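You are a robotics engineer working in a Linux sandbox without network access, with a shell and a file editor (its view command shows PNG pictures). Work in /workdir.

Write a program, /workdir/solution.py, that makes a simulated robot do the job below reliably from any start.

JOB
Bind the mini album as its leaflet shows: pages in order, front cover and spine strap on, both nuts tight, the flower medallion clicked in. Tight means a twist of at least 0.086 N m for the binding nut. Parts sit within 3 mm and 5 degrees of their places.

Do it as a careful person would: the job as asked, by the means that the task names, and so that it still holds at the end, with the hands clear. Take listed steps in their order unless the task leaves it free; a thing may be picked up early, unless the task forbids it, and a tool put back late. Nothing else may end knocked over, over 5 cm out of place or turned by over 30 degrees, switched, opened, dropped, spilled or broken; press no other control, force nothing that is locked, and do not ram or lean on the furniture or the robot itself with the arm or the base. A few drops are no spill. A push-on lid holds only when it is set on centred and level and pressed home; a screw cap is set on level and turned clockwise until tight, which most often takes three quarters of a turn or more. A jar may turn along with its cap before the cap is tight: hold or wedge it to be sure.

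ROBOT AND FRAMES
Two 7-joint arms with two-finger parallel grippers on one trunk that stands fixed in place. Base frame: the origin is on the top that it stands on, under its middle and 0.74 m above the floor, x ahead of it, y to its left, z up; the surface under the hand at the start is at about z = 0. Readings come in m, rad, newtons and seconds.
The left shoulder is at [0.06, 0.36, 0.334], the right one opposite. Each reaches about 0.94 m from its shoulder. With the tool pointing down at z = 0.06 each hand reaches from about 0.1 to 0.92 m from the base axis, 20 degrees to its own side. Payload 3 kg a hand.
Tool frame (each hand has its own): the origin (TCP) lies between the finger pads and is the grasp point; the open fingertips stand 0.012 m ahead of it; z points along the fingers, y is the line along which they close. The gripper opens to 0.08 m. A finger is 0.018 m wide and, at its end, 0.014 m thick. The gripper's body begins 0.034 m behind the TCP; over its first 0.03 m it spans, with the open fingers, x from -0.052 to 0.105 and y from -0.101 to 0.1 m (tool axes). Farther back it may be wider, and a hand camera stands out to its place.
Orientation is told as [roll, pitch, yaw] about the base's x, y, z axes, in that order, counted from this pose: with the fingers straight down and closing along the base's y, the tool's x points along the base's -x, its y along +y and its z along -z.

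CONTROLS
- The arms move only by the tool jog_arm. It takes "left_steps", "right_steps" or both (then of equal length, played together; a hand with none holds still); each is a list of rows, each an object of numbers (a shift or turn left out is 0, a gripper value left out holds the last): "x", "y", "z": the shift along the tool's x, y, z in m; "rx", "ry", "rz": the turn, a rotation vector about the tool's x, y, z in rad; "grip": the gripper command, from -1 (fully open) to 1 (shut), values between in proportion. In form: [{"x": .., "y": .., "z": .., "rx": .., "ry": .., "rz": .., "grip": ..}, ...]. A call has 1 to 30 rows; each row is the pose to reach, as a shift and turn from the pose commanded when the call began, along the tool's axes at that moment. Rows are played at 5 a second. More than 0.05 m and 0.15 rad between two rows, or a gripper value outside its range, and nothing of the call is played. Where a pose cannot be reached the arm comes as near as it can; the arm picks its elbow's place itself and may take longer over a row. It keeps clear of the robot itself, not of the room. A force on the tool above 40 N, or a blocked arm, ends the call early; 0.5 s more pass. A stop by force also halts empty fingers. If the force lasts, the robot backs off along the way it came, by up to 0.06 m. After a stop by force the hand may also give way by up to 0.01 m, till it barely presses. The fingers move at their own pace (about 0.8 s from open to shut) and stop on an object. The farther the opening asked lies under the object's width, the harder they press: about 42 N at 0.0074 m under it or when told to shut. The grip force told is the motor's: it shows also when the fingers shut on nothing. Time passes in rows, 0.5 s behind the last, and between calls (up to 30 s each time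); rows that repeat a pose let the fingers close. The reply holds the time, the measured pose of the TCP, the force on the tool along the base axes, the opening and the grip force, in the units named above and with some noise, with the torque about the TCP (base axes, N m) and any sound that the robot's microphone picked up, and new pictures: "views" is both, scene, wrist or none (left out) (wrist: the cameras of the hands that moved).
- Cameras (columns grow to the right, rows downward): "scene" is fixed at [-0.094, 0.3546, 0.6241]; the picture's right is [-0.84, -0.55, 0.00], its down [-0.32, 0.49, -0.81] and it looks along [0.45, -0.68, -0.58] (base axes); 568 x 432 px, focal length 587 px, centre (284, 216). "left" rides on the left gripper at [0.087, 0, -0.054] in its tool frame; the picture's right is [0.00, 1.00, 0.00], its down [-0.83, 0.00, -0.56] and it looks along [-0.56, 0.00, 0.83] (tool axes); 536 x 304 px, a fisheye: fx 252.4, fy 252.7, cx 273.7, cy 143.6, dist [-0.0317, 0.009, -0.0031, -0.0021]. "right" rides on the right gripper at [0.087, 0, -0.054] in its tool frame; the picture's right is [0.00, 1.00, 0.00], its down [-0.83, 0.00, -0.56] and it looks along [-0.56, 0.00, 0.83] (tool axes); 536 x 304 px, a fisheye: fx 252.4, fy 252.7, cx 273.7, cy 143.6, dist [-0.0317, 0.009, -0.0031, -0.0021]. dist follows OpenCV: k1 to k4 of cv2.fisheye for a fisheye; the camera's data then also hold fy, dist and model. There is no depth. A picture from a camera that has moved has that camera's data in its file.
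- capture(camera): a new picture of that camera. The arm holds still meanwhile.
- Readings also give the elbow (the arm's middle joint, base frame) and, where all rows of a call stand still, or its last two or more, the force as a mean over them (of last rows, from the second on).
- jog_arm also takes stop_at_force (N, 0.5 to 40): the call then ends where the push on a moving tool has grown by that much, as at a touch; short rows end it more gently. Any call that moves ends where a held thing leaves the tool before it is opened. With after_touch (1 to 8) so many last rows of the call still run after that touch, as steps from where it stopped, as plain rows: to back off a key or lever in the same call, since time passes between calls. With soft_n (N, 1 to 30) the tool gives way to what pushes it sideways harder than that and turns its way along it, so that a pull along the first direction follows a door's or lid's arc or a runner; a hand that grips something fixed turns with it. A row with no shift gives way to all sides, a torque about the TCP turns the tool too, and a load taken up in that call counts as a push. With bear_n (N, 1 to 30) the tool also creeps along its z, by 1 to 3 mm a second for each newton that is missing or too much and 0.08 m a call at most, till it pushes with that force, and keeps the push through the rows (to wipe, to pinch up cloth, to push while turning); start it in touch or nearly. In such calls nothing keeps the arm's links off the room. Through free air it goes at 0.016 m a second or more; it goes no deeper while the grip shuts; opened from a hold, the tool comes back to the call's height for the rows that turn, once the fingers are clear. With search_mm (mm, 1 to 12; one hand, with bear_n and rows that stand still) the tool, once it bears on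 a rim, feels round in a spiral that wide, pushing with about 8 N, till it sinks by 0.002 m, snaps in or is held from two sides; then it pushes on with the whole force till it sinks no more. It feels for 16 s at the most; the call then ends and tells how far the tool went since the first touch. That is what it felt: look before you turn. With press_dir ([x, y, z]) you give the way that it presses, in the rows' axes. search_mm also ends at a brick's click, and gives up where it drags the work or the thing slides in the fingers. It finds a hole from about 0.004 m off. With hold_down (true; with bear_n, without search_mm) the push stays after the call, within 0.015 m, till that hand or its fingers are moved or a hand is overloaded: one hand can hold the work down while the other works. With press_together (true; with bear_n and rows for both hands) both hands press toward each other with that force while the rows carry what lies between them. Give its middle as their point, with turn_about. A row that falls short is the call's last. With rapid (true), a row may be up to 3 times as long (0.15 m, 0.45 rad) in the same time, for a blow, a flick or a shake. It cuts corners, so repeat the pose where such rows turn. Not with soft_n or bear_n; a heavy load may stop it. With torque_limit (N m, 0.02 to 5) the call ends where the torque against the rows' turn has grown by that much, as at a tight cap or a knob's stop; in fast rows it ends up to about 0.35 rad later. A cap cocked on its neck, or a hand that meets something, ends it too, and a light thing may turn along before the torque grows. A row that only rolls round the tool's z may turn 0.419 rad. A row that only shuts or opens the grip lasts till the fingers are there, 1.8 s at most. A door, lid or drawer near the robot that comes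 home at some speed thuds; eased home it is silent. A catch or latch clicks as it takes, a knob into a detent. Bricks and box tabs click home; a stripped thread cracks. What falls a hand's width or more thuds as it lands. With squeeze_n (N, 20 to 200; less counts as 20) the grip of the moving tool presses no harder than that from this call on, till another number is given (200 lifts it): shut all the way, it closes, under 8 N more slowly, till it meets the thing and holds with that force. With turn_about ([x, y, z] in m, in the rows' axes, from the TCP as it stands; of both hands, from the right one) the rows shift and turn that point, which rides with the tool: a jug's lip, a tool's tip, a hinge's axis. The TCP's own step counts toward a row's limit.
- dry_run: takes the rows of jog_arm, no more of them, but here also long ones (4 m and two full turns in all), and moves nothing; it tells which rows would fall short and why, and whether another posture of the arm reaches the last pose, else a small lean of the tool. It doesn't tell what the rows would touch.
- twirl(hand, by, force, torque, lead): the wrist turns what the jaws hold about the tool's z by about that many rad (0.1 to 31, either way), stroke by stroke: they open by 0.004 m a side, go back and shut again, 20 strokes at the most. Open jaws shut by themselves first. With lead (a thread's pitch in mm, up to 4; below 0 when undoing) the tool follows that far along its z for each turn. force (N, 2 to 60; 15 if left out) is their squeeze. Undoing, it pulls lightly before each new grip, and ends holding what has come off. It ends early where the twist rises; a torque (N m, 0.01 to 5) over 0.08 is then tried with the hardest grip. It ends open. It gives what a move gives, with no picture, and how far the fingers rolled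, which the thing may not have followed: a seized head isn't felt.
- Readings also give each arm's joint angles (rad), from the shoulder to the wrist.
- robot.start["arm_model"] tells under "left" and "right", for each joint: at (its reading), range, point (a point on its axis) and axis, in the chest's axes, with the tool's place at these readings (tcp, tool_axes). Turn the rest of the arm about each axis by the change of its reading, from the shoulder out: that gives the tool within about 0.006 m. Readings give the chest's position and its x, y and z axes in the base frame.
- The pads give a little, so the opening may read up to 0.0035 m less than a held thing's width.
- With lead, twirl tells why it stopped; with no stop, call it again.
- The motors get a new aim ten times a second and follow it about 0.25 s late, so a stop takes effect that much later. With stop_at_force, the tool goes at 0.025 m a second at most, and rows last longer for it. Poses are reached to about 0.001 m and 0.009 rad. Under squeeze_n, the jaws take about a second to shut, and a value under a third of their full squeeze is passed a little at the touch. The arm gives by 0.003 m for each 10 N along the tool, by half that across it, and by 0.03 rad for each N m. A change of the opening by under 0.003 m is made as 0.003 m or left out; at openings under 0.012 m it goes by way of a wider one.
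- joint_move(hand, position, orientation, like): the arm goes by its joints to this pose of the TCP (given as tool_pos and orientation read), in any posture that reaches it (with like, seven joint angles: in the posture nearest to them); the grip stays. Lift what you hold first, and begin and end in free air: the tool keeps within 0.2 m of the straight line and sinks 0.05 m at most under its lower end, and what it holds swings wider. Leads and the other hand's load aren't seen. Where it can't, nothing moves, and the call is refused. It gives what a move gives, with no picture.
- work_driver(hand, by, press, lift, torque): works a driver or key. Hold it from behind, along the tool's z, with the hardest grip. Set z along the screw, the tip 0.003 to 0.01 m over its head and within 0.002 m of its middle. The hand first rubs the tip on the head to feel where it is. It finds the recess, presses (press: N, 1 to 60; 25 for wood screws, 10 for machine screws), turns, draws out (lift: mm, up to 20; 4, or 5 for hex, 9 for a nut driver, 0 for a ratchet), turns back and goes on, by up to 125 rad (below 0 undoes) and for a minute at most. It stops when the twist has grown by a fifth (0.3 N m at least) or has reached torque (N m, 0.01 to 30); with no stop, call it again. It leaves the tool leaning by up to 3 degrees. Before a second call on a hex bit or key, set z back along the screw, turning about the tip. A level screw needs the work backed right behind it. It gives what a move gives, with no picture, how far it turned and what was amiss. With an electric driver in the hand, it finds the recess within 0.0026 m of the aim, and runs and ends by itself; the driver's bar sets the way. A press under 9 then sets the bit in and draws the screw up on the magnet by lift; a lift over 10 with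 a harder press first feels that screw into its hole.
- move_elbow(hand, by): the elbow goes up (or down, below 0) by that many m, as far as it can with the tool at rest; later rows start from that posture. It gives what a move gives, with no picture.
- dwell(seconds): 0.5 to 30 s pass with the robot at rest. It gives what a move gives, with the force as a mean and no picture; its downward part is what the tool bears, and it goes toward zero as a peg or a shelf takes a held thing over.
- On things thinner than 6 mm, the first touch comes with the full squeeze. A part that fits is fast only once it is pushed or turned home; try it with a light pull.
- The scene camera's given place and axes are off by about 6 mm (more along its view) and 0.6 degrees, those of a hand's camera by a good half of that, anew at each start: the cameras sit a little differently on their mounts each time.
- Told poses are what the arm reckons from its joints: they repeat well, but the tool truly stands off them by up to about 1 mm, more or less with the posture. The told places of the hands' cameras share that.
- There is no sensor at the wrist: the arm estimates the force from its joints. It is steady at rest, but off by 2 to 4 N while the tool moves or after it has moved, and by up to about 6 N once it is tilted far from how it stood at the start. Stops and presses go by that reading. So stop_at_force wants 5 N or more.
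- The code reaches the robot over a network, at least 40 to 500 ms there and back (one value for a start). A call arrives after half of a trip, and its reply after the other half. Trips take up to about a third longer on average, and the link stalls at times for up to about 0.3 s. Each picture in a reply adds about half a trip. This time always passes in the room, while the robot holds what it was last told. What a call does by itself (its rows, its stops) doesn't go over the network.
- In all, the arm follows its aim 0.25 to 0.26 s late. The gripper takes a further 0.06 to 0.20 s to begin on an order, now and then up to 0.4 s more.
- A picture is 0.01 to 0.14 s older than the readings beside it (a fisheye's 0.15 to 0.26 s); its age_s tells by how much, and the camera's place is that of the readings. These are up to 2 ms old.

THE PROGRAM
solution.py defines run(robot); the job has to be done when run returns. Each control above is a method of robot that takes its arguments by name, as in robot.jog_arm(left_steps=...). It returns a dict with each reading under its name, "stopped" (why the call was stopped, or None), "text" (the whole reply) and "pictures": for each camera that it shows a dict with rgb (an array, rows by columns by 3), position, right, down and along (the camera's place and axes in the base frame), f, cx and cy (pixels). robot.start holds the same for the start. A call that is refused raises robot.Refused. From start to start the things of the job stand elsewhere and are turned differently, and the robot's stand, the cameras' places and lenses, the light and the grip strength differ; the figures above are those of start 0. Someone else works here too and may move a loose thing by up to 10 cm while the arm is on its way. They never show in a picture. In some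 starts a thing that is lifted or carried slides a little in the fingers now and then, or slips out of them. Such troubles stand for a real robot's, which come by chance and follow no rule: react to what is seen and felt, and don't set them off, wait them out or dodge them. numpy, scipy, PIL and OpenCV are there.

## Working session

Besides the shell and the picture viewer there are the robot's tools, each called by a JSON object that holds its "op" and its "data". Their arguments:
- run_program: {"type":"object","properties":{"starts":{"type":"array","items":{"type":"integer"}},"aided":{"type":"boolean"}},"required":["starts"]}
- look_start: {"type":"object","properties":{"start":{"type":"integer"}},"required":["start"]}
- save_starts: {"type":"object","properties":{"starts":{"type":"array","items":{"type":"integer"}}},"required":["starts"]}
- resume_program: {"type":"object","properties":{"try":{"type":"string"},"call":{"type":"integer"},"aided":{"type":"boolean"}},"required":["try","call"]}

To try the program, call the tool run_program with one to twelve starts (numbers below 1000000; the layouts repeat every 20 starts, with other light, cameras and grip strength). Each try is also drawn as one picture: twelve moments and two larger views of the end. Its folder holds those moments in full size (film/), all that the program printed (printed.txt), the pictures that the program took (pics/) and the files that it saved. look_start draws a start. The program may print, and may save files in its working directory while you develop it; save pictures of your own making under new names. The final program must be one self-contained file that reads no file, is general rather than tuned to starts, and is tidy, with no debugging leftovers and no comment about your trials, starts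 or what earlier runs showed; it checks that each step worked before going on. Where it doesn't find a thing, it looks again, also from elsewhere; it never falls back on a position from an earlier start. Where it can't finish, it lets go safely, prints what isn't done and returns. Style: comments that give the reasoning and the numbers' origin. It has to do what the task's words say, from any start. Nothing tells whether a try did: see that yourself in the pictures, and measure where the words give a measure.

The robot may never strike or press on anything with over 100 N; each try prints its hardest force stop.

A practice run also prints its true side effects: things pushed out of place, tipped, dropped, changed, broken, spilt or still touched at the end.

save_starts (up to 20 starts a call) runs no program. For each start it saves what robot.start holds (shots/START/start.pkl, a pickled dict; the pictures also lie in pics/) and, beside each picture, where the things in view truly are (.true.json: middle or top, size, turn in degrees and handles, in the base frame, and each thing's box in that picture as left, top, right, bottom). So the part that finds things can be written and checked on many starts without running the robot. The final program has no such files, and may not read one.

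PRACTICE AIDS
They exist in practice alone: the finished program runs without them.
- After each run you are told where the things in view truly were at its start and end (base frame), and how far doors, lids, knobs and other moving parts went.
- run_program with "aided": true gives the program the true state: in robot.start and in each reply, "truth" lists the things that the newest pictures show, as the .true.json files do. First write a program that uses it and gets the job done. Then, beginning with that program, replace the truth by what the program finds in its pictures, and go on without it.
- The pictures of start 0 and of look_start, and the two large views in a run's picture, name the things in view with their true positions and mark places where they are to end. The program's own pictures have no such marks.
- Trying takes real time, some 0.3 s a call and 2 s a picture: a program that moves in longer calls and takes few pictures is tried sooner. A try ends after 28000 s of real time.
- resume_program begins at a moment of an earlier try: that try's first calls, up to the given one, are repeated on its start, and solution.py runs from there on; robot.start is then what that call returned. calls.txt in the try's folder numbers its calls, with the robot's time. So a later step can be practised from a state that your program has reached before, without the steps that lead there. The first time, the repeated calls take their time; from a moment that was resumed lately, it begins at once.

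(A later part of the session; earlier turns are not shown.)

```bash
cd /workdir && cat s/c_shapes.py s/c_tkit.py
```

```text
FIXED = 1e-5  # the spread of an unknown that is not to change


def solve(residuals, spread):
    """Robust least squares. Residuals come in standard deviations; `spread` is how far each
    unknown is expected to be from zero."""
    spread = np.asarray(spread, float)
    x = np.zeros(len(spread))
    for turn in range(8):
        miss = residuals(x)
        slopes = np.array([residuals(x + d) - miss for d in np.eye(len(x)) * 1e-6]).T / 1e-6
        tolerance = max(2.0, np.median(np.abs(miss)) * 0.7 ** turn * 3)
        weights = 1 / (1 + (miss / tolerance) ** 2)
        normal = slopes.T @ (weights[:, None] * slopes) + np.diag(spread ** -2)
        x -= np.linalg.solve(normal, slopes.T @ (weights * miss) + x / spread ** 2)
    return x


def line(start, end, count, normal, weight=1.0):
    """Edge features (x, y, z, normal x, normal y, weight) along a straight edge, in mm."""
    return [(*(np.add(start, np.subtract(end, start) * t)), 0, *normal, weight)
            for t in (np.arange(count) + 0.5) / count]


def circle(x, y, radius, count, weight=1.0, z=0):
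    angles = np.arange(count) * 2 * np.pi / count
    return [(x + radius * c, y + radius * s, z, c, s, weight) for c, s in zip(np.cos(angles), np.sin(angles))]


def outline(x, y, along, across, weight):
    return (line((-x, y), (x, y), along, (0, 1), weight) + line((-x, -y), (x, -y), along, (0, -1), weight)
            + line((x, -y), (x, y), across, (1, 0), weight) + line((-x, -y), (-x, y), across, (-1, 0), weight))


class Shape:
    """What a part shows on its top face: spots (motifs, holes) and edges, in mm from its middle.

    A spot is (x, y, radius, +1 if lighter than its ground or -1 if darker, weight).
    """

    def __init__(self, spots, edges):
        self.spots = np.array(spots, float).reshape(-1, 5) * [MM, MM, MM, 1, 1]
        self.edges = np.array(edges, float).reshape(-1, 6) * [MM, MM, MM, 1, 1, 1]

    def find_spots(self, view, pose):
        """Where the spots' centres appear, in the part's frame, and which were found."""
        steps = np.linspace(-1.8, 1.8, 25)
        patch = np.dstack([*np.meshgrid(steps, steps), np.zeros((25, 25))]).reshape(-1, 3)
        reach = np.linalg.norm(patch, axis=1)
        centres = np.c_[self.spots[:, :2], np.zeros(len(self.spots))]
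        for _ in range(2):
            points = centres[:, None] + patch * self.spots[:, 2, None, None]
            shades, seen = view.sample(apply(pose, points))
            grey = np.exp(shades).mean(2)
            ring = (reach > 1.35) & (reach < 1.8)
            # The ground is a slope, as the hand's own soft shadow often crosses the part.
            terms = np.c_[patch[:, :2], np.ones(len(patch))]
            ground = np.linalg.lstsq(terms[ring], np.log(grey[:, ring]).T, rcond=None)[0].T @ terms.T
            signal = (grey / np.exp(ground) - 1) * self.spots[:, 3, None]
            peak = np.percentile(signal[:, reach < 1.2], 92, axis=1)
            mass = np.clip(signal - 0.3 * peak[:, None], 0, None) * (reach < 1.4)
            centres = (mass[..., None] * points).sum(1) / (mass.sum(1)[:, None] + 1e-12)
        found = seen.all(1) & (peak > 0.02) & (peak > 1.5 * np.median(np.abs(signal[:, ring]), axis=1))
        return centres, found

    def find_edges(self, view, pose, reach):
        """Where the edges appear, within `reach` along their normals, and which were found."""
        normals = np.c_[self.edges[:, 3:5], np.zeros(len(self.edges))]
        tangents = np.cross([0, 0, 1], normals)
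        steps = np.linspace(-1, 1, 41) * (reach + MM)
        points = self.edges[:, None, :3] + normals[:, None] * steps[:, None]
        strips = [view.sample(apply(pose, points + tangents[:, None] * t * MM)) for t in (-0.7, 0, 0.7)]
        colours = np.mean([np.exp(shades) for shades, _ in strips], axis=0)
        slope = np.linalg.norm(np.gradient(colours, axis=1), axis=2) / colours.mean((1, 2))[:, None]
        slope = cv2.GaussianBlur(slope, (0, 1), 0.25 * MM / (steps[1] - steps[0]))
        crest = (slope > np.roll(slope, 1, 1)) & (slope >= np.roll(slope, -1, 1))
        crest[:, [0, -1]] = False
        merit = slope * crest * np.exp(-(steps / reach) ** 2)
        rows, best = np.arange(len(slope)), merit.argmax(1).clip(1, 39)
        before, top, after = (slope[rows, best + k] for k in (-1, 0, 1))
        shift = steps[best] + (steps[1] - steps[0]) * (after - before) / (4 * top - 2 * before - 2 * after + 1e-12)
        found = strips[1][1].all(1) & crest[rows, best] & (top / (steps[1] - steps[0]) * MM > 0.06)
        return self.edges[:, :3] + normals * shift[:, None], found

    def matches(self, view, pose, reach=1.5 * MM):
        """Each feature found as: model point, its pixel, and the weighted pixel direction in
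        which it counts. Also the share of all features that lie where the pose puts them."""
        points, pixels, ways, good = [], [], [], []
        if len(self.spots):
            seen_at, found = self.find_spots(view, pose)
            model = np.c_[self.spots[:, :2], np.zeros(len(found))]
            for way in np.eye(2):
                points.append(model[found])
                pixels.append(view.project(apply(pose, seen_at[found])))
                ways.append(way * self.spots[found, 4:])
            good.append(found & (self.slack(view, pose, model, seen_at) < 1))
        seen_at, found = self.find_edges(view, pose, reach)
        model, along = self.edges[:, :3], np.c_[-self.edges[:, 4], self.edges[:, 3], 0 * found] * MM
        tangent = view.project(apply(pose, model + along)) - view.project(apply(pose, model))
        across = tangent[:, ::-1] * [1, -1] / np.linalg.norm(tangent, axis=1)[:, None]
        points.append(model[found])
        pixels.append(view.project(apply(pose, seen_at[found])))
        ways.append((across * self.edges[:, 5:])[found])
        good.append(found & (self.slack(view, pose, model, seen_at) < 1))
        return np.vstack(points), np.vstack(pixels), np.vstack(ways), np.concatenate(good).mean()

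    @staticmethod
    def slack(view, pose, model, seen_at):
        """Misfit in units of what counts as a match: 0.6 mm or 0.8 pixels, whichever is more."""
        pixels = np.linalg.norm(view.project(apply(pose, model)) - view.project(apply(pose, seen_at)), axis=1)
        return np.minimum(pixels / 0.8, np.linalg.norm(model - seen_at, axis=1) / (0.6 * MM))

    def fit(self, views, pose, spread):
        """The pose that fits the views best, near the given one, and the share that matches.

        `spread` tells how far off the given pose may be: in the part's x, y, z, yaw, pitch, roll.
        """
        change = np.zeros(6)
        for reach in (3 * MM, 1.5 * MM, MM):
            found = [self.matches(view, pose @ frame(change), reach) for view in views]
            if sum(len(f[0]) for f in found) < 6:
                return pose, 0.0
            change = solve(lambda x: misfit(views, found, pose @ frame(x)), spread)
        pose = pose @ frame(change)
        return pose, min(self.matches(view, pose, MM)[3] for view in views)

    def best_fit(self, views, guesses, spread):
        """The best of the fits from several guesses, as a fit only finds what is within 3 mm."""
        best = guesses[0], 0.0
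        for guess in guesses:
            pose, share = self.fit(views, guess, spread)
            if share > best[1] + 0.1:  # the likelier guesses come first
                best = pose, share
            if best[1] > 0.85:
                break
        return best

    def triangulate(self, sightings, spread):
        """The one pose that explains several sightings (view, pose), and its share."""
        views, found = zip(*((view, self.matches(view, pose)) for view, pose in sightings))
        pose = sightings[0][1]
        return self.fit(views, pose @ frame(solve(lambda x: misfit(views, found, pose @ frame(x)), spread)), spread)


class GlassFace(Shape):
    """A disc of glass in a brass rim: on each ray from its middle, the edge is where the picture
    first turns yellow. That holds even when the disc leans."""

    def find_edges(self, view, pose, reach):
        normals = np.c_[self.edges[:, 3:5], np.zeros(len(self.edges))]
        steps = np.linspace(-9, 7, 49) * MM
        shades, seen = view.sample(apply(pose, self.edges[:, None, :3] + normals[:, None] * steps[:, None]))
        yellow = cv2.GaussianBlur(shades[..., 1] - shades[..., 2], (0, 1), 1.0)
        yellow -= np.median(yellow[:, :8])
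        peak = np.minimum(yellow.max(1), 0.5)
        yellow -= 0.5 * peak[:, None]
        rows, first = np.arange(len(yellow)), (yellow > 0).argmax(1)
        before, after = yellow[rows, first - 1], yellow[rows, first]
        shift = steps[first] - (steps[1] - steps[0]) * after / (after - before + 1e-9)
        return self.edges[:, :3] + normals * shift[:, None], seen.all(1) & (peak > 0.2) & (first > 0)


class Lump(Shape):
    """A part that has fallen over. The middle of its brass, as its template gives it, is all that
    can be measured."""

    def __init__(self):
        super().__init__([], [])

    def fit(self, views, pose, spread):
        return pose, 1.0

    def triangulate(self, sightings, spread):
        def misses(shift):  # in pixels
            return np.concatenate([view.project(first[:3, 3] + shift) - view.project(pose[:3, 3])
                                   for view, pose in sightings])

        first = sightings[0][1]
        shift = solve(misses, spread[:3])
        return frame(shift) @ first, float(np.abs(misses(shift)).max() < 5)


class Barrel(Lump):
    """A nut on its side. Its x is its bore, whose mouth shows as a dark spot on one of the faces."""

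    def fit(self, views, pose, spread):
        turns = [frame([0, 0, 0, yaw]) for yaw in np.arange(0, 2 * np.pi, 0.1)]
        mouths = np.array([apply(pose @ turn, np.array(circle(5.3, 0, 0.8, 6))[:, :3] * MM) for turn in turns])
        shades = [view.sample(mouths)[0].mean((1, 2)) for view in views]
        return pose @ turns[np.min([shade - np.median(shade) for shade in shades], axis=0).argmin()], 1.0


def misfit(views, found, pose):
    """Residuals of matched features; a good one is placed to about 0.25 pixels."""
    return np.concatenate([((view.project(apply(pose, points)) - pixels) * ways).sum(1) / 0.25
                           for view, (points, pixels, ways, _) in zip(views, found)])


# ----------------------------------------------------------------------------------------- kit
# Sizes and colours were measured on the kit. A card's frame has x along its length and y toward
# its spine; every part's origin lies in the middle of its top face.

POSTS = np.array([[32, 21, 0], [-32, 21, 0]]) * MM  # on the back cover; also the cards' holes
POST_TIP = 0.024
SOCKET = np.array([0, -8, 0]) * MM  # the medallion's hole in the front cover
# Log ratios of red to green and of green to blue, with the grey top as neutral.
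TINTS = {"red": (0.76, -0.06), "green": (-0.32, 0.28), "yellow": (0.24, 0.76),
         "purple": (0.32, -0.47), "navy": (-0.11, -0.22)}
CREAM, BRASS, FLOWERS = (0.08, 0.14), (0.26, 0.69), (0.14, 0.03)


def box(x, y0, y1, band=0):
    """Points of a rectangle, in mm; with `band`, of a strip that wide around it instead."""
    grid = np.mgrid[-x - band:x + band + 0.1, y0 - band:y1 + band + 0.1].reshape(2, -1).T
    outside = np.maximum(np.abs(grid[:, 0]) - x, np.maximum(y0 - grid[:, 1], grid[:, 1] - y1))
    return grid[outside > 1.5] if band else grid


def ring(inner, outer):
    grid = np.mgrid[-outer:outer + 0.1:0.5, -outer:outer + 0.1:0.5].reshape(2, -1).T
    return grid[(np.hypot(*grid.T) >= inner) & (np.hypot(*grid.T) <= outer)]


@dataclass(eq=False)
class Part:
    name: str
    length: float
    width: float  # between the fingers
    thickness: float
    rest: float  # height of its top where the kit presents it
    seat: float  # and in the finished album
    period: float  # the turn after which it looks the same; 0 if it is round
    shape: Shape  # for measuring it
    template: list  # for finding it: (cue, weight, points in mm)
    least: float  # merit (template score plus share of matched features) that tells it from other things
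    tint: tuple  # the median colour of the template's field
    field: np.ndarray
    tilts: tuple = (FIXED, FIXED)  # the pitch and roll that are likely, where pictures can tell them

    @property
    def long(self):
        return self.length > 0.05

    @property
    def opening(self):
        """Of the fingers as they go round it: 7 mm to spare on each side."""
        return self.width + 0.014


def card(name, colour, motif, phase, thickness, seat):
    """A page or cover, printed with a staggered 12.5 mm lattice of light (+1) or dark motifs."""
    grid = np.array([(12.5 * row, 6.25 * (row % 2) + 12.5 * column)
                     for row in range(-3, 4) for column in range(-3, 3)]) + phase
    grid = grid[(grid[:, 1] > -23) & (grid[:, 1] < (8 if colour else 19))]
    if colour == "navy":  # no motifs in the medallion's ring
        grid = grid[np.hypot(grid[:, 0], grid[:, 1] + 8) > 21]
    spots = [(x, y, 3.2, motif, 1) for x, y in grid]
    # Edges and holes have depth, which shifts them in a slanted view; they count little.
    edges = outline(50, 29, 5, 3, 0.03)
    template = [("dots", 0.5 * motif, grid), ("dots", -0.5 * motif, np.r_[grid + [6, 0], grid - [6, 0]])]
    if colour:  # the colour ends at the plain spine; the card waits on rails 0.016 high
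        spots += [(x, 21, 2.8, -1, 0.03) for x in (-32, 32)]
        edges += line((-50, 12.5), (50, 12.5), 4, (0, 1), 0.03)
        template += [(colour, 0.7, box(48, -27, 10)), (colour, -0.7, box(50, -29, 12.5, 8))]
    else:
        template += [("pale", 0.6, box(46, -25, 25, 3.5)), ("pale", -0.6, box(50, -29, 29, 6))]
    rest = 0.016 + thickness if colour else seat
    return Part(name, 0.1, 0.058, thickness, rest, seat, 2 * np.pi, Shape(spots, edges), template, 1.55,
                TINTS.get(colour, CREAM), box(46, -25, 8), (0.05, 0.05))


def fallen(part, width, height, period, shape, inner, outer, margin):
    """A brass part that has fallen over. Its origin is the middle of its body, at this height."""
    template = [("metal", 0.5, inner), ("metal", 0.5, outer), ("metal", -1, margin)]
    return Part(f"fallen {part.name}", part.length, width, height, height, FRONT.seat + height, period, shape,
                template, 1.65, BRASS, inner)


BACK = card("back cover", None, -1, (0.4, 4.0), 0.0027, 0.0027)
CARDS = [  # in the order of the leaflet's steps 2 to 6
    card("red page", "red", 1, (0.55, -0.3), 0.0024, 0.0051),
    card("green page", "green", 1, (-0.9, -0.3), 0.0024, 0.0075),
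    card("yellow page", "yellow", -1, (-0.9, -0.3), 0.0024, 0.0099),
    card("purple page", "purple", 1, (0.55, -0.3), 0.0024, 0.0123),
    card("front cover", "navy", 1, (-0.9, -0.3), 0.003, 0.0153)]
FRONT = CARDS[-1]
STRAP = Part("spine strap", 0.09, 0.008, 0.002, 0.018, 0.0173, np.pi,
             Shape([(x, 0, 3, -1, 1) for x in (-32, 32)], outline(45, 6.5, 8, 1, 0.3)),
             [("brass", 0.7, box(43, -5, 5)), ("brass", -0.8, box(45, -6.5, 6.5, 6)),
              ("dark", 0.5, np.r_[ring(0, 1.5) + [32, 0], ring(0, 1.5) - [32, 0]])], 1.6,
             BRASS, box(43, -5, 5), (0.07, FIXED))
NUT = Part("binding nut", 0.016, 0.016, 0.012, 0.020, 0.0293, 0,
           Shape([(0, 0, 2.6, -1, 1)], circle(0, 0, 7.7, 12, 0.2, z=-1)),  # its top is chamfered
           [("brass", 0.7, ring(3.5, 7)), ("brass", -0.8, ring(11, 14)), ("dark", 0.5, ring(0, 1.5))], 1.7,
           BRASS, ring(3.5, 7))
MEDALLION = Part("flower medallion", 0.026, 0.026, 0.0106, 0.0236, 0.0236, 0,  # its top is the rim's
                 GlassFace([], circle(0, 0, 10.8, 32)),
                 [("gilt", 0.8, ring(11, 14)), ("gilt", -0.8, ring(0, 7)), ("gilt", -0.2, ring(17, 20)),
                  ("face", 0.6, ring(0, 7)), ("face", -0.4, ring(11.5, 14))], 1.3,
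                 FLOWERS, ring(0, 7), (0.3, 0.3))
FALLEN = {STRAP: fallen(STRAP, 0.011, 0.0065, np.pi, Lump(), box(42, -2, 2), box(47, -6, 6), box(49, -10, 10, 5)),
          NUT: fallen(NUT, 0.016, 0.008, np.pi, Barrel(), ring(0, 7), ring(0, 11), ring(14, 17)),
          MEDALLION: fallen(MEDALLION, 0.026, 0.007, 0, Lump(), ring(0, 12), ring(0, 17), ring(20, 23))}

# What shows clearly of a part between the fingers, where that is not all of its top.
IN_HAND = {NUT: Shape([(0, 0, 2.6, -1, 1)], circle(0, 0, 2.6, 8, 0.1)),
           STRAP: Shape([], line((-45, -6), (-45, 6), 6, (1, 0)) + circle(-32, 0, 3, 8, 0.5)
                        + line((-44, 6.5), (-22, 6.5), 2, (0, 1)) + line((-44, -6.5), (-22, -6.5), 2, (0, 1)))}


def cues(view, middle, half, z, cell):
    """Maps of what tells parts apart, seen from above on the plane at height z."""
    xs, ys = (np.arange(m - h, m + h, cell) for m, h in zip(middle, half))
    points = np.dstack([*np.meshgrid(xs, ys, indexing="ij"), np.full((len(xs), len(ys)), z)])
    shades, seen = view.sample(points)

    def blur(image, size):
        return cv2.GaussianBlur(image, (0, 0), size * MM / cell)

    def ramp(value, span):
        return np.clip(value / span, 0, 1)

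    light, tint = shades.mean(2), -np.diff(shades, axis=2)
    red, yellow = tint[..., 0], tint[..., 1]
    smooth, dots = blur(tint, 2), blur(light, 1.5) - blur(light, 4.5)
    maps = {name: np.exp(-((smooth - colour) ** 2).sum(2) / (0.45 * np.hypot(*colour)) ** 2)
            for name, colour in TINTS.items()}
    maps["dots"] = np.clip(dots / (2.5 * blur(np.abs(dots), 10) + 0.01), -1, 1)
    maps["pale"] = ramp(light - blur(light, 25) + yellow, 0.25)
    # Brass is yellow, or white where it mirrors a lamp.
    glare = ramp(light - blur(light, 12) - 0.1, 0.15) * ramp(0.2 - np.abs(red), 0.1)
    maps["brass"] = np.maximum(ramp(yellow - 0.22, 0.25) * (red > -0.05), glare)
    maps["metal"] = ramp(np.minimum(yellow - 0.2, yellow - red - 0.05), 0.25)  # wood is as red as yellow
    maps["gilt"] = ramp(yellow - 0.1, 0.4)
    maps["dark"] = np.clip((blur(light, 3.5) - blur(light, 1)) / 0.2, -1, 1)
    maps["face"] = ramp(red - np.abs(yellow - 0.05) + 0.1, 0.15)  # pink flowers on grey
    return points, {name: (image * seen).astype(np.float32) for name, image in maps.items()}


def sweep(view, part, middle, half, z):
    """Level poses at which the part's template suits the picture: (score, pose), best first."""
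    cell = 2 if part.width > 0.03 else 1  # mm
    points, maps = cues(view, middle, half, z, cell * MM)
    size = int(max(np.abs(spots).max() for _, _, spots in part.template) * 1.2 / cell) + 2
    peaks = []
    for yaw in np.arange(0, part.period, 0.04 * cell) if part.long else [0]:
        kernels = {cue: np.zeros((2 * size + 1, 2 * size + 1), np.float32) for cue, _, _ in part.template}
        for cue, weight, spots in part.template:
            cells = np.round(spots @ frame([0, 0, 0, yaw])[:2, :2].T / cell).astype(int) + size
            np.add.at(kernels[cue], tuple(cells.T), weight / len(spots))
        score = sum(cv2.filter2D(maps[cue], -1, kernel, borderType=cv2.BORDER_CONSTANT)
                    for cue, kernel in kernels.items())
        tops = np.argwhere((score == cv2.dilate(score, np.ones((5, 5)))) & (score > part.least - 1))
        peaks += [(score[i, j], np.r_[points[i, j], yaw]) for i, j in tops]
    kept = []
    for score, pose in sorted(peaks, key=lambda peak: -peak[0])[:300]:
        if all(gap(pose, other) > 8 * MM or abs(wrap(pose[3] - other[3])) > 0.4 for _, other in kept):
            kept.append((score, pose))
    return [(score, frame(pose)) for score, pose in kept[:4] if score > kept[0][0] - 0.4]


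def posts_stand(view, pose):
    """Whether the back cover's posts are on the side where this pose puts them."""
    def contrast(feet):
        shafts = apply(pose, feet[:, None] + np.outer(np.linspace(0.003, 0.019, 9), [0, 0, 1]))
        shades = view.sample(shafts)[0]
        return np.mean(shades[..., 0] - 2 * shades[..., 2])  # darker and yellower than the card
    return contrast(POSTS) > contrast(-POSTS)


def holes_show(view, pose):
    """How much less blue a card's holes are than its spine, be they empty or filled with brass.

    Half a turn on, the card's print looks much the same; the holes tell which way it lies.
    """
    inside, around = (view.sample(apply(pose, POSTS[:, None] + np.pad(ring(*radii) * MM, [(0, 0), (0, 1)])))[0]
                      for radii in ((0, 2), (5, 7)))
    return np.clip(np.median(around[..., 2], axis=1) - inside[..., 2].mean(1), 0, 0.5).min()


def on_posts(view, pose):
    """Whether both posts stand out of a card's holes.

    Brass has a log ratio of red to blue that is 0.6 above the spine's. The spine is sampled where
    the posts' mirror images would be.
    """
    def brass(heights):
        shades = view.sample(apply(pose, POSTS[:, None] + np.outer(heights, [0, 0, 1])))[0]
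        return np.mean(shades[..., 0] - shades[..., 2], axis=1)
    heights = np.linspace(0.004, POST_TIP - pose[2, 3] - MM, 6)
    return np.all(brass(heights) - brass(-heights - 0.004) > 0.3)


def collar_up(views, pose):
    """Whether a nut stands on its head. Seen against the ground, the far edge of its top is 7 mm
    from the bore, that of its collar 6.3 mm."""
    def radius(view):
        away = pose[:2, 3] - view.place[:2]
        angles = np.arctan2(away[1], away[0]) + np.linspace(-0.6, 0.6, 9)
        rays = np.c_[np.cos(angles), np.sin(angles), 0 * angles][:, None] * np.arange(4.5, 9.6, 0.1)[:, None]
        yellow = np.exp(view.sample(pose[:3, 3] + rays * MM)[0]).mean(0) @ [1, 0, -1]
        yellow -= yellow[-5:].mean()
        return 4.5 + 0.1 * np.clip(yellow / yellow[3:10].mean(), 0, 1).sum()
    return np.mean([radius(view) for view in views]) < 6.7


def has_colour(view, part, pose):
    """Whether what lies at this pose has the part's own colour.

    The cards and brass differ by 0.4 or more from what they could be mistaken for, the medallion's
    face by 0.09 from a gilt disc of the kit next door. From afar brass often mirrors a lamp.
    """
    if part.tint is BRASS and view.hand[2, 3] > 0.15:
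        return True
    shades, seen = view.sample(apply(pose, np.pad(part.field * MM, [(0, 0), (0, 1)]))[None])
    tolerance = 0.06 if part is MEDALLION else 0.3
    return seen.any() and gap(np.median(-np.diff(shades[seen]), axis=0), part.tint) < tolerance


def locate(view, part, middle, half, z, allowance=0):
    """Where the part may lie within `half` of `middle`: (merit, pose), best first."""
    # Only a long part shows its height in one picture.
    spread = [0.005, 0.005, *((0.004, 0.1) if part.long else (FIXED, FIXED)), *part.tilts]
    found = []
    for score, guess in sweep(view, part, middle, half, z):
        pose, share = part.shape.fit([view], guess, spread)
        merit = score + share + allowance + (holes_show(view, pose) if part in CARDS else 0)
        if (share > 0.4 and merit > part.least and has_colour(view, part, pose)
                and (part is not BACK or posts_stand(view, pose))):
            found.append((merit, pose))
    return sorted(found, key=lambda lead: -lead[0])
```

```bash
cd /workdir && cat s/d_motion.py s/e_hand.py
```

```text
# ---------------------------------------------------------------------------------------- arms

TOOL_AXES = np.diag([-1.0, 1.0, -1.0])  # the tool's axes at yaw = pitch = roll = 0
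CARRY_Z = 0.065  # a held part clears the tallest kit part (0.035) and has little way to fall
LOW_Z = 0.135  # up to here the upper arm does not lean far back
HIGH_Z = 0.17  # fingertips clear the glue brush (0.122) of the kit next door
NEXT_KIT = 0.118  # that kit begins this far left of the leftmost card's middle
WALL_Y = -0.535  # the nearest that the side wall comes; the hand spans 0.1, the elbow 0.095
TIPS = 0.012  # the fingertips stand this far ahead of the TCP
TOUCH = 8  # N; the force reading is off by up to 4 N in motion
# Shares of the safety margins. A plan keeps all of them, so that it still holds when things have
# shifted by some millimetres.
AMPLE, SCANT = 1.0, 0.25
# Lowest corners of the camera and of the gripper's body, from the robot's data sheet; the body's
# rounded front counts as 0.01 less.
BODY = np.array([[-0.105, 0, 0.042], [-0.05, 0.05, 0.04], [-0.05, -0.05, 0.04],
                 [0, 0.1, 0.034], [0, -0.1, 0.034], [0.042, 0, 0.034]])


class Arm:
    """One arm: its kinematics, routes that the robot has checked, and moves to given poses."""

    def __init__(self, robot, side):
        self.robot, self.side, self.reading = robot, side, robot.start
        model = robot.start["arm_model"][side]
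        chest = np.array(robot.start["chest position"])
        self.zero, self.limits = np.array(model["at"]), np.array(model["range"])
        self.axes, self.pivots = np.array(model["axis"]), np.array(model["point"]) + chest
        self.tcp, self.tool = np.array(model["tcp"]) + chest, np.array(model["tool_axes"]).T
        self.base = self.pivots[0, :2]
        self.row = None  # frame of the leftmost card on the rails, once it has been seen
        self.load = None  # the part in the fingers
        self.pose = self.unwind(self.measured())  # the commanded pose, which rows start from

    def read(self, name):
        return self.reading[f"{self.side}_{name}"]

    def measured(self):
        return np.r_[self.read("tool_pos"), self.read("orientation")[::-1]]

    # ----- what the arm can do

    def wrist_roll(self, pose):
        """Joint 7 for this pose, with the elbow upright and the tool about vertical."""
        away = pose[:2] - self.base
        return self.axes[0, 2] * (np.arctan2(away[1], away[0]) - pose[3])

    def unwind(self, pose):
        """The same pose with the one yaw, of those a full turn apart, that suits joint 7."""
        pose = np.array(pose, float)
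        off = self.wrist_roll(pose) - self.limits[6].mean()
        pose[3] += self.axes[0, 2] * (off - wrap(off))
        return pose

    def forward(self, joints):
        """TCP, tool axes, and each joint's axis and pivot at these joint angles."""
        turns = Rotation.from_rotvec(self.axes * (joints - self.zero)[:, None]).as_matrix()
        turn, shift, axes, pivots = np.eye(3), np.zeros(3), [], []
        for axis, pivot, own in zip(self.axes, self.pivots, turns):
            axes.append(turn @ axis)
            pivots.append(turn @ pivot + shift)
            shift, turn = turn @ (pivot - own @ pivot) + shift, turn @ own
        return turn @ self.tcp + shift, turn @ self.tool, np.array(axes), np.array(pivots)

    def posture(self, pose):
        """Joint angles for this pose with the elbow upright (joint 3 at zero), or None."""
        roll = self.wrist_roll(pose)
        joints = np.array([roll + self.axes[0, 2] * pose[3], 0.3, 0, 2.0, 0, 1.0, roll])
        wanted, free = frame(pose)[:3, :3] @ TOOL_AXES, [0, 1, 3, 4, 5, 6]
        for _ in range(25):
            tcp, tool, axes, pivots = self.forward(joints)
            miss = np.r_[pose[:3] - tcp, Rotation.from_matrix(wanted @ tool.T).as_rotvec()]
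            if np.linalg.norm(miss) < 2 * MM:
                return joints
            jacobian = np.c_[np.cross(axes, tcp - pivots), axes].T[:, free]
            step = np.linalg.solve(jacobian.T @ jacobian + 1e-4 * np.eye(6), jacobian.T @ miss)
            joints[free] += step * min(1, 0.5 / np.abs(step).max())
        return None

    def at_ease(self, pose, spare):
        """Whether no joint is near its end, where the elbow would swing out, blind to the room;
        nor the elbow near straight, nor the wrist near flipping over."""
        joints = self.posture(pose)
        if joints is None:
            return False
        room = np.minimum(joints - self.limits[:, 0], self.limits[:, 1] - joints)
        return (room.min() > 0.06 * spare and room[6] > 0.15 + 0.1 * spare
                and joints[3] > 0.5 + 0.1 * spare and abs(joints[4]) < 2.1 - 0.15 * spare)

    def has_room(self, pose, spare):
        """Whether the hand keeps clear of the robot, of the posts' tips and of the tall things."""
        body, wrist = apply(frame(pose), BODY), apply(frame(pose), [0, 0, 0.27])
        other, margin = self.base * [1, -1], 0.005 * spare
        # The radii round the mast and the arms' bases are those at which the robot refuses a move.
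        pillars = [([wrist], other, 0.205), ([pose], (0, 0), 0.105)]
        if pose[2] < HIGH_Z:
            pillars += [(body, (0, 0), 0.035), (body, self.base, 0.11), (body, other, 0.11)]
        if body[:, 2].min() < 0.02 + margin or any(gap(point, centre) < radius + margin
                                                   for points, centre, radius in pillars for point in points):
            return False
        if self.row is None:
            return True
        # The leaflet leans away from 0.074 beyond the cards' middles, by 27 degrees. The glue
        # brush stands 0.135 or more left of the row, and from 0.01 before its middle line on.
        x, y, _ = apply(np.linalg.inv(self.row), body).T + margin
        z = body[:, 2]
        return bool(np.all((x < 0.065 + 0.5 * z) & ((y < NEXT_KIT) | (x < -0.025) | (z > 0.135))))

    def can(self, first, *others, spare=SCANT):
        """Whether the hand can take the first pose, and go on from it to each of the others."""
        shift = self.unwind(first) - first
        return all(self.has_room(pose, spare) and self.at_ease(pose + shift, spare) for pose in (first, *others))

    # ----- moves

    def rows(self, poses):
        """Rows for jog_arm; a turn keeps growing beyond half a turn instead of flipping."""
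        axes = frame(self.pose)[:3, :3] @ TOOL_AXES
        rows, last = [], np.zeros(3)
        for pose in poses:
            turn = Rotation.from_matrix(axes.T @ frame(pose)[:3, :3] @ TOOL_AXES).as_rotvec()
            other = turn * (1 - 2 * np.pi / max(np.linalg.norm(turn), 1e-9))
            last = min(turn, other, key=lambda t: np.linalg.norm(t - last))
            values = np.r_[axes.T @ (pose[:3] - self.pose[:3]), last]
            rows.append(dict(zip(("x", "y", "z", "rx", "ry", "rz"), map(float, values))))
        return rows

    def drive(self, control, goal, **arguments):
        """Call a control that moves the hand; returns whether it got to the goal without a stop."""
        self.reading = control(**arguments)
        # A press may leave the tool some millimetres short of its aim, but never sideways.
        done = not self.reading["stopped"] and gap(self.measured(), goal) < 6 * MM
        done = done and abs(self.measured()[2] - goal[2]) < 15 * MM
        self.pose = np.array(goal, float) if done else self.unwind(self.measured())
        return done

    def jog(self, poses, openings=(), **options):
        """Play up to 30 poses, the first ones with these openings (None keeps the last)."""
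        rows = self.rows(poses)
        for row, opening in zip(rows, openings):
            if opening is not None:
                row["grip"] = float(np.clip(1 - 2 * opening / 0.08, -1, 1))
        return self.drive(self.robot.jog_arm, poses[-1], **{self.side + "_steps": rows}, **options)

    def move(self, *goals, step=0.04, opening=None, **options):
        """Straight moves through the goals, in rows of at most `step` and 0.13 rad."""
        poses, last = [], self.pose
        for goal in goals:
            change = np.array(goal) - last
            count = int(np.ceil(max(np.linalg.norm(change[:3]) / step, np.linalg.norm(change[3:]) / 0.13)))
            poses += [last + change * (i + 1) / count for i in range(count)]
            last = np.array(goal, float)
        poses.append(last)
        return all(self.jog(poses[i:i + 30], [opening], **options) for i in range(0, len(poses), 30))

    # ----- routes

    def clear(self, poses):
        """The robot's own word on whether it can follow these poses without meeting itself."""
        try:
            reply = self.robot.dry_run(**{self.side + "_steps": self.rows(poses)})
        except self.robot.Refused:
            return False
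        return "fall short" not in reply["text"]

    def ways(self, goal, z):
        """Ways to the goal: up to z, across and down. They differ in where the hand turns, and in
        how far they bulge away from the mast and from the arm's own base."""
        a, b = at_height(self.pose, max(self.pose[2], z)), at_height(goal, max(goal[2], z))
        for wide, bulge, (begin, end) in product((0, 0.05, 0.11), (0, 0.06), ((0.5, 1), (0.25, 0.75), (0.25, 0.5))):
            # The hand is 0.2 m wide, so it turns on the part of the way that is farther from the
            # leaflets, which stand beyond the pages.
            if a[0] < b[0]:
                begin, end = 1 - end, 1 - begin
            radius = min(0.33, gap(a, self.base), gap(b, self.base)) + wide
            way = [a]
            for part in (0.25, 0.5, 0.75):
                place = a[:3] + part * (b[:3] - a[:3])
                place[0] += np.clip(0.27 - place[0], 0, bulge)  # never up to the pages
                away = place[:2] - self.base
                place[:2] = self.base + away * max(1, radius / np.linalg.norm(away))
                share = np.clip((part - begin) / (end - begin), 0, 1)
                way.append(np.r_[place, a[3:] + share * (b[3:] - a[3:])])
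            yield way + [b, goal]

    def arrive(self, done):
        if not done:
            raise Trouble(f"the {self.side} hand stopped on its way ({self.reading['stopped']})")
        return True

    def glide(self, goal, opening):
        """Go by rows, as low as may be."""
        for way in self.ways(goal, np.clip(max(self.pose[2], goal[2]), CARRY_Z, HIGH_Z)):
            if self.can(*way[:0:-1]) and self.clear(way):
                return self.arrive(self.move(*way, opening=opening))
        return False

    def sweeps_clear(self, first, last):
        """Whether the arm has room as its joints go straight from one posture to another.

        Neither hand nor elbow may bulge toward the wall, and the hand has to stay about upright.
        """
        poses, elbows = [], []
        for joints in np.linspace(first, last, 12):
            tcp, tool, _, pivots = self.forward(joints)
            poses.append(np.r_[tcp, Rotation.from_matrix(tool @ TOOL_AXES).as_euler("ZYX")])
            elbows.append(pivots[3, 1])
        _, y, z, _, pitch, roll = np.transpose(poses)
        limits = ((y, WALL_Y + 0.15, 0.02), (np.array(elbows), WALL_Y + 0.115, 0.005), (z, CARRY_Z, 0.005),
                  (-np.hypot(pitch, roll), 0, 0.2))
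        return (all(values.min() > min(least, values[0], values[-1]) - slack for values, least, slack in limits)
                and all(self.has_room(pose, 0) for pose in poses[1:]))

    def gates(self, pose, heights):
        """Where a swing may begin or end: at a high pose itself, else over it at one of these
        heights. There the hand is best level, and 0.32 from the base, where it can be."""
        if pose[2] > LOW_Z:
            gates = [pose, at_height(pose, pose[2] + 0.06)]
        else:
            away = pose[:2] - self.base
            outer = np.r_[self.base + away * max(1, 0.32 / np.linalg.norm(away)), pose[2:]]
            gates = [at_height(gate, max(z, pose[2])) for gate in (np.r_[outer[:4], 0, 0], outer, pose) for z in heights]
        return [gate for gate in gates if self.can(gate, (gate + pose) / 2)]

    def swing(self, goal, opening):
        """Go by the joints, which sets the elbow upright. The last stretch is left to rows, as low
        down the wrist is nearly straight and the robot may choose quite another posture."""
        ends = self.gates(goal, (HIGH_Z, LOW_Z))
        for start in self.gates(self.pose, (0.105, LOW_Z)) if ends else ():
            self.arrive(self.move(start))
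            for end in ends:
                joints = self.posture(end)
                if self.sweeps_clear(self.read("joint angles"), joints):
                    with suppress(self.robot.Refused):
                        self.arrive(self.drive(self.robot.joint_move, end, hand=self.side, position=end[:3].tolist(),
                                               orientation=wrap(end[:2:-1]).tolist(), like=joints.tolist()))
                        return self.arrive(self.move(goal, opening=opening))
        return False

    def drifted(self):
        return abs(self.read("joint angles")[2]) > 0.5

    def travel(self, goal, opening=None):
        """Go to a pose by a checked route; returns False if there is none.

        Under rows joint 3 drifts, near the mast and wherever the upper arm passes the vertical.
        Then the wrist runs into its ends, and when the hand rises the elbow goes toward the wall.
        """
        goal = self.unwind(goal)
        if self.drifted():
            self.drive(self.robot.move_elbow, self.pose, hand=self.side, by=0.3)
        reset = self.drifted() and self.load is None and gap(self.pose, goal) > 0.1
        high = max(self.pose[2], goal[2]) > LOW_Z
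        routes = (self.swing, self.glide) if reset or high else (self.glide, self.swing)
        return self.can(goal) and any(route(goal, opening) for route in routes)

    def park(self):
        """Out of the other arm's way: high up, straight ahead of the own shoulder."""
        home = np.r_[0.40, self.base[1], 0.5, 0, 0, 0]
        return np.linalg.norm(self.pose - home) < 0.01 or self.travel(home)


class Hand(Arm):
    """An arm with its camera and gripper."""

    def __init__(self, robot, side, leads):
        super().__init__(robot, side)
        self.leads = leads  # where loose parts may lie; the hand adds those that it lets go
        self.mount = np.zeros(6)  # the camera's error on its mount; see calibrate
        self.held = None  # the load's pose in the hand's frame
        self.origin = None  # and where it was taken from
        self.snapped = False  # whether a snap was heard during one of its moves

    def drive(self, control, goal, **arguments):
        done = super().drive(control, goal, **arguments)
        self.snapped = self.snapped or "snap" in self.reading["text"]
        self.check_load()
        return done

    def check_load(self):
        part = self.load
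        if part and not self.grips(part):
            self.let_go(part.thickness)
            raise Trouble(f"the {part.name} has slipped out of the fingers")

    def look(self):
        # A picture is up to 0.26 s old, so the arm has to be at rest for a moment first.
        self.reading = self.robot.dwell(seconds=0.5)
        self.check_load()
        return View(self.robot.capture(camera=self.side)["pictures"][self.side], self.measured(), self.mount)

    def calibrate(self, sightings):
        """Find the mount at which each card stays in one place, level and at its known height.

        `sightings` maps a card to a list of (view, pose).
        """
        cards = [(frame(np.r_[pose_of(seen[0][1])[:2], part.rest, pose_of(seen[0][1])[3]]),
                  [view for view, _ in seen], [part.shape.matches(view, pose) for view, pose in seen])
                 for part, seen in sightings.items()]
        views = {view for _, seen_in, _ in cards for view in seen_in}

        def residuals(x):
            for view in views:
                view.remount(x[:6])
            return np.concatenate([misfit(seen_in, found, pose @ frame(change))
                                   for (pose, seen_in, found), change in zip(cards, x[6:].reshape(-1, 4))])

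        # The data sheet puts the mount's error at some 4 mm and 6 mrad.
        self.mount = solve(residuals, [0.004] * 3 + [0.006] * 3 + [0.02, 0.02, 0.0001, 0.1] * len(cards))[:6]

    def approach(self, goal, *lifts):
        """Come down in steps to the last of these heights over the goal.

        Joint friction leaves the hand up to 0.7 mm off, much the same while it keeps moving one
        way, so each step makes up for the error of the one before.
        """
        bias = np.zeros(6)
        for lift in lifts:
            aim = self.unwind(at_height(goal, goal[2] + lift))
            if not self.move(aim - bias, step=0.015, stop_at_force=TOUCH):
                raise Trouble("the hand met something on its way down")
            bias += wrap(self.measured() - aim)
        return self.unwind(goal) - bias

    def rise(self, z=CARRY_Z):
        if self.pose[2] < z:
            self.move(at_height(self.pose, min(z, self.pose[2] + 0.012)), step=0.004)
            self.move(at_height(self.pose, z), step=0.02)

    def shut(self, squeeze):
        self.jog([self.pose] * 4, [0], squeeze_n=squeeze)

    def open(self, width):
        self.jog([self.pose] * 2, [width])

    def let_go(self, z):
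        """Open the fingers, and note that their load should now lie under them at height z."""
        part, self.load = self.load, None
        self.leads[part].insert(0, level(frame(self.measured()) @ self.held, z))
        self.open(part.opening)
        self.rise()

    def grips(self, part):
        """Whether the fingers press, at an opening that suits this part; the pads give by 1 to 3.5 mm."""
        return abs(self.read("opening") + MM - part.width) < 0.004 and self.read("finger_force") > 8

    def see_load(self, view, state="carried"):
        """Measure the part in the fingers anew; returns its pose.

        The camera tells a small part's direction well and its distance poorly, so `state` says
        how it can have moved: "taken" (to the middle between the fingers), "carried" (down) or
        "pushed" (for the strap: tipped by a post).
        """
        part, last = self.load, view.hand @ self.held
        if part in CARDS:
            spread, lifts, tips = [0.005, 0.002, 0.004, 0.05, 0.1, 0.02], (0, -3, 3), np.array([0, 0.07, 0.16, 0.3])
        elif state == "taken":
            spread, lifts, tips = [0.0005, 0.002, 0.0005] + [FIXED] * 3, (0,), np.zeros(1)
        elif state == "pushed" and part is STRAP:  # it can tip till its end meets the cover
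            most = (last[2, 3] - part.seat + MM) / 0.045
            spread, lifts, tips = [FIXED] * 4 + [0.1, FIXED], (0,), np.linspace(0, most, 3)
        else:
            spread, lifts, tips = [FIXED, FIXED, 0.003] + [FIXED] * 3, (0, -2.5, -5), np.zeros(1)
        guesses = [last @ frame([0, 0, lift * MM, 0, sign * tip]) for tip in tips for sign in {1, -1 if tip else 1}
                   for lift in lifts]
        pose, share = IN_HAND.get(part, part.shape).best_fit([view], guesses, spread)
        # A small part shows so little that a fit far from all guesses is a false one.
        _, _, lift, _, tip, _ = pose_of(np.linalg.inv(last) @ pose)
        likely = min(lifts) - 2 < lift / MM < max(lifts) + 2 and abs(tip) < tips[-1] + 0.03
        if share < 0.4 or not (likely or part in CARDS):
            return last
        self.held = np.linalg.inv(view.hand) @ pose
        return pose
```

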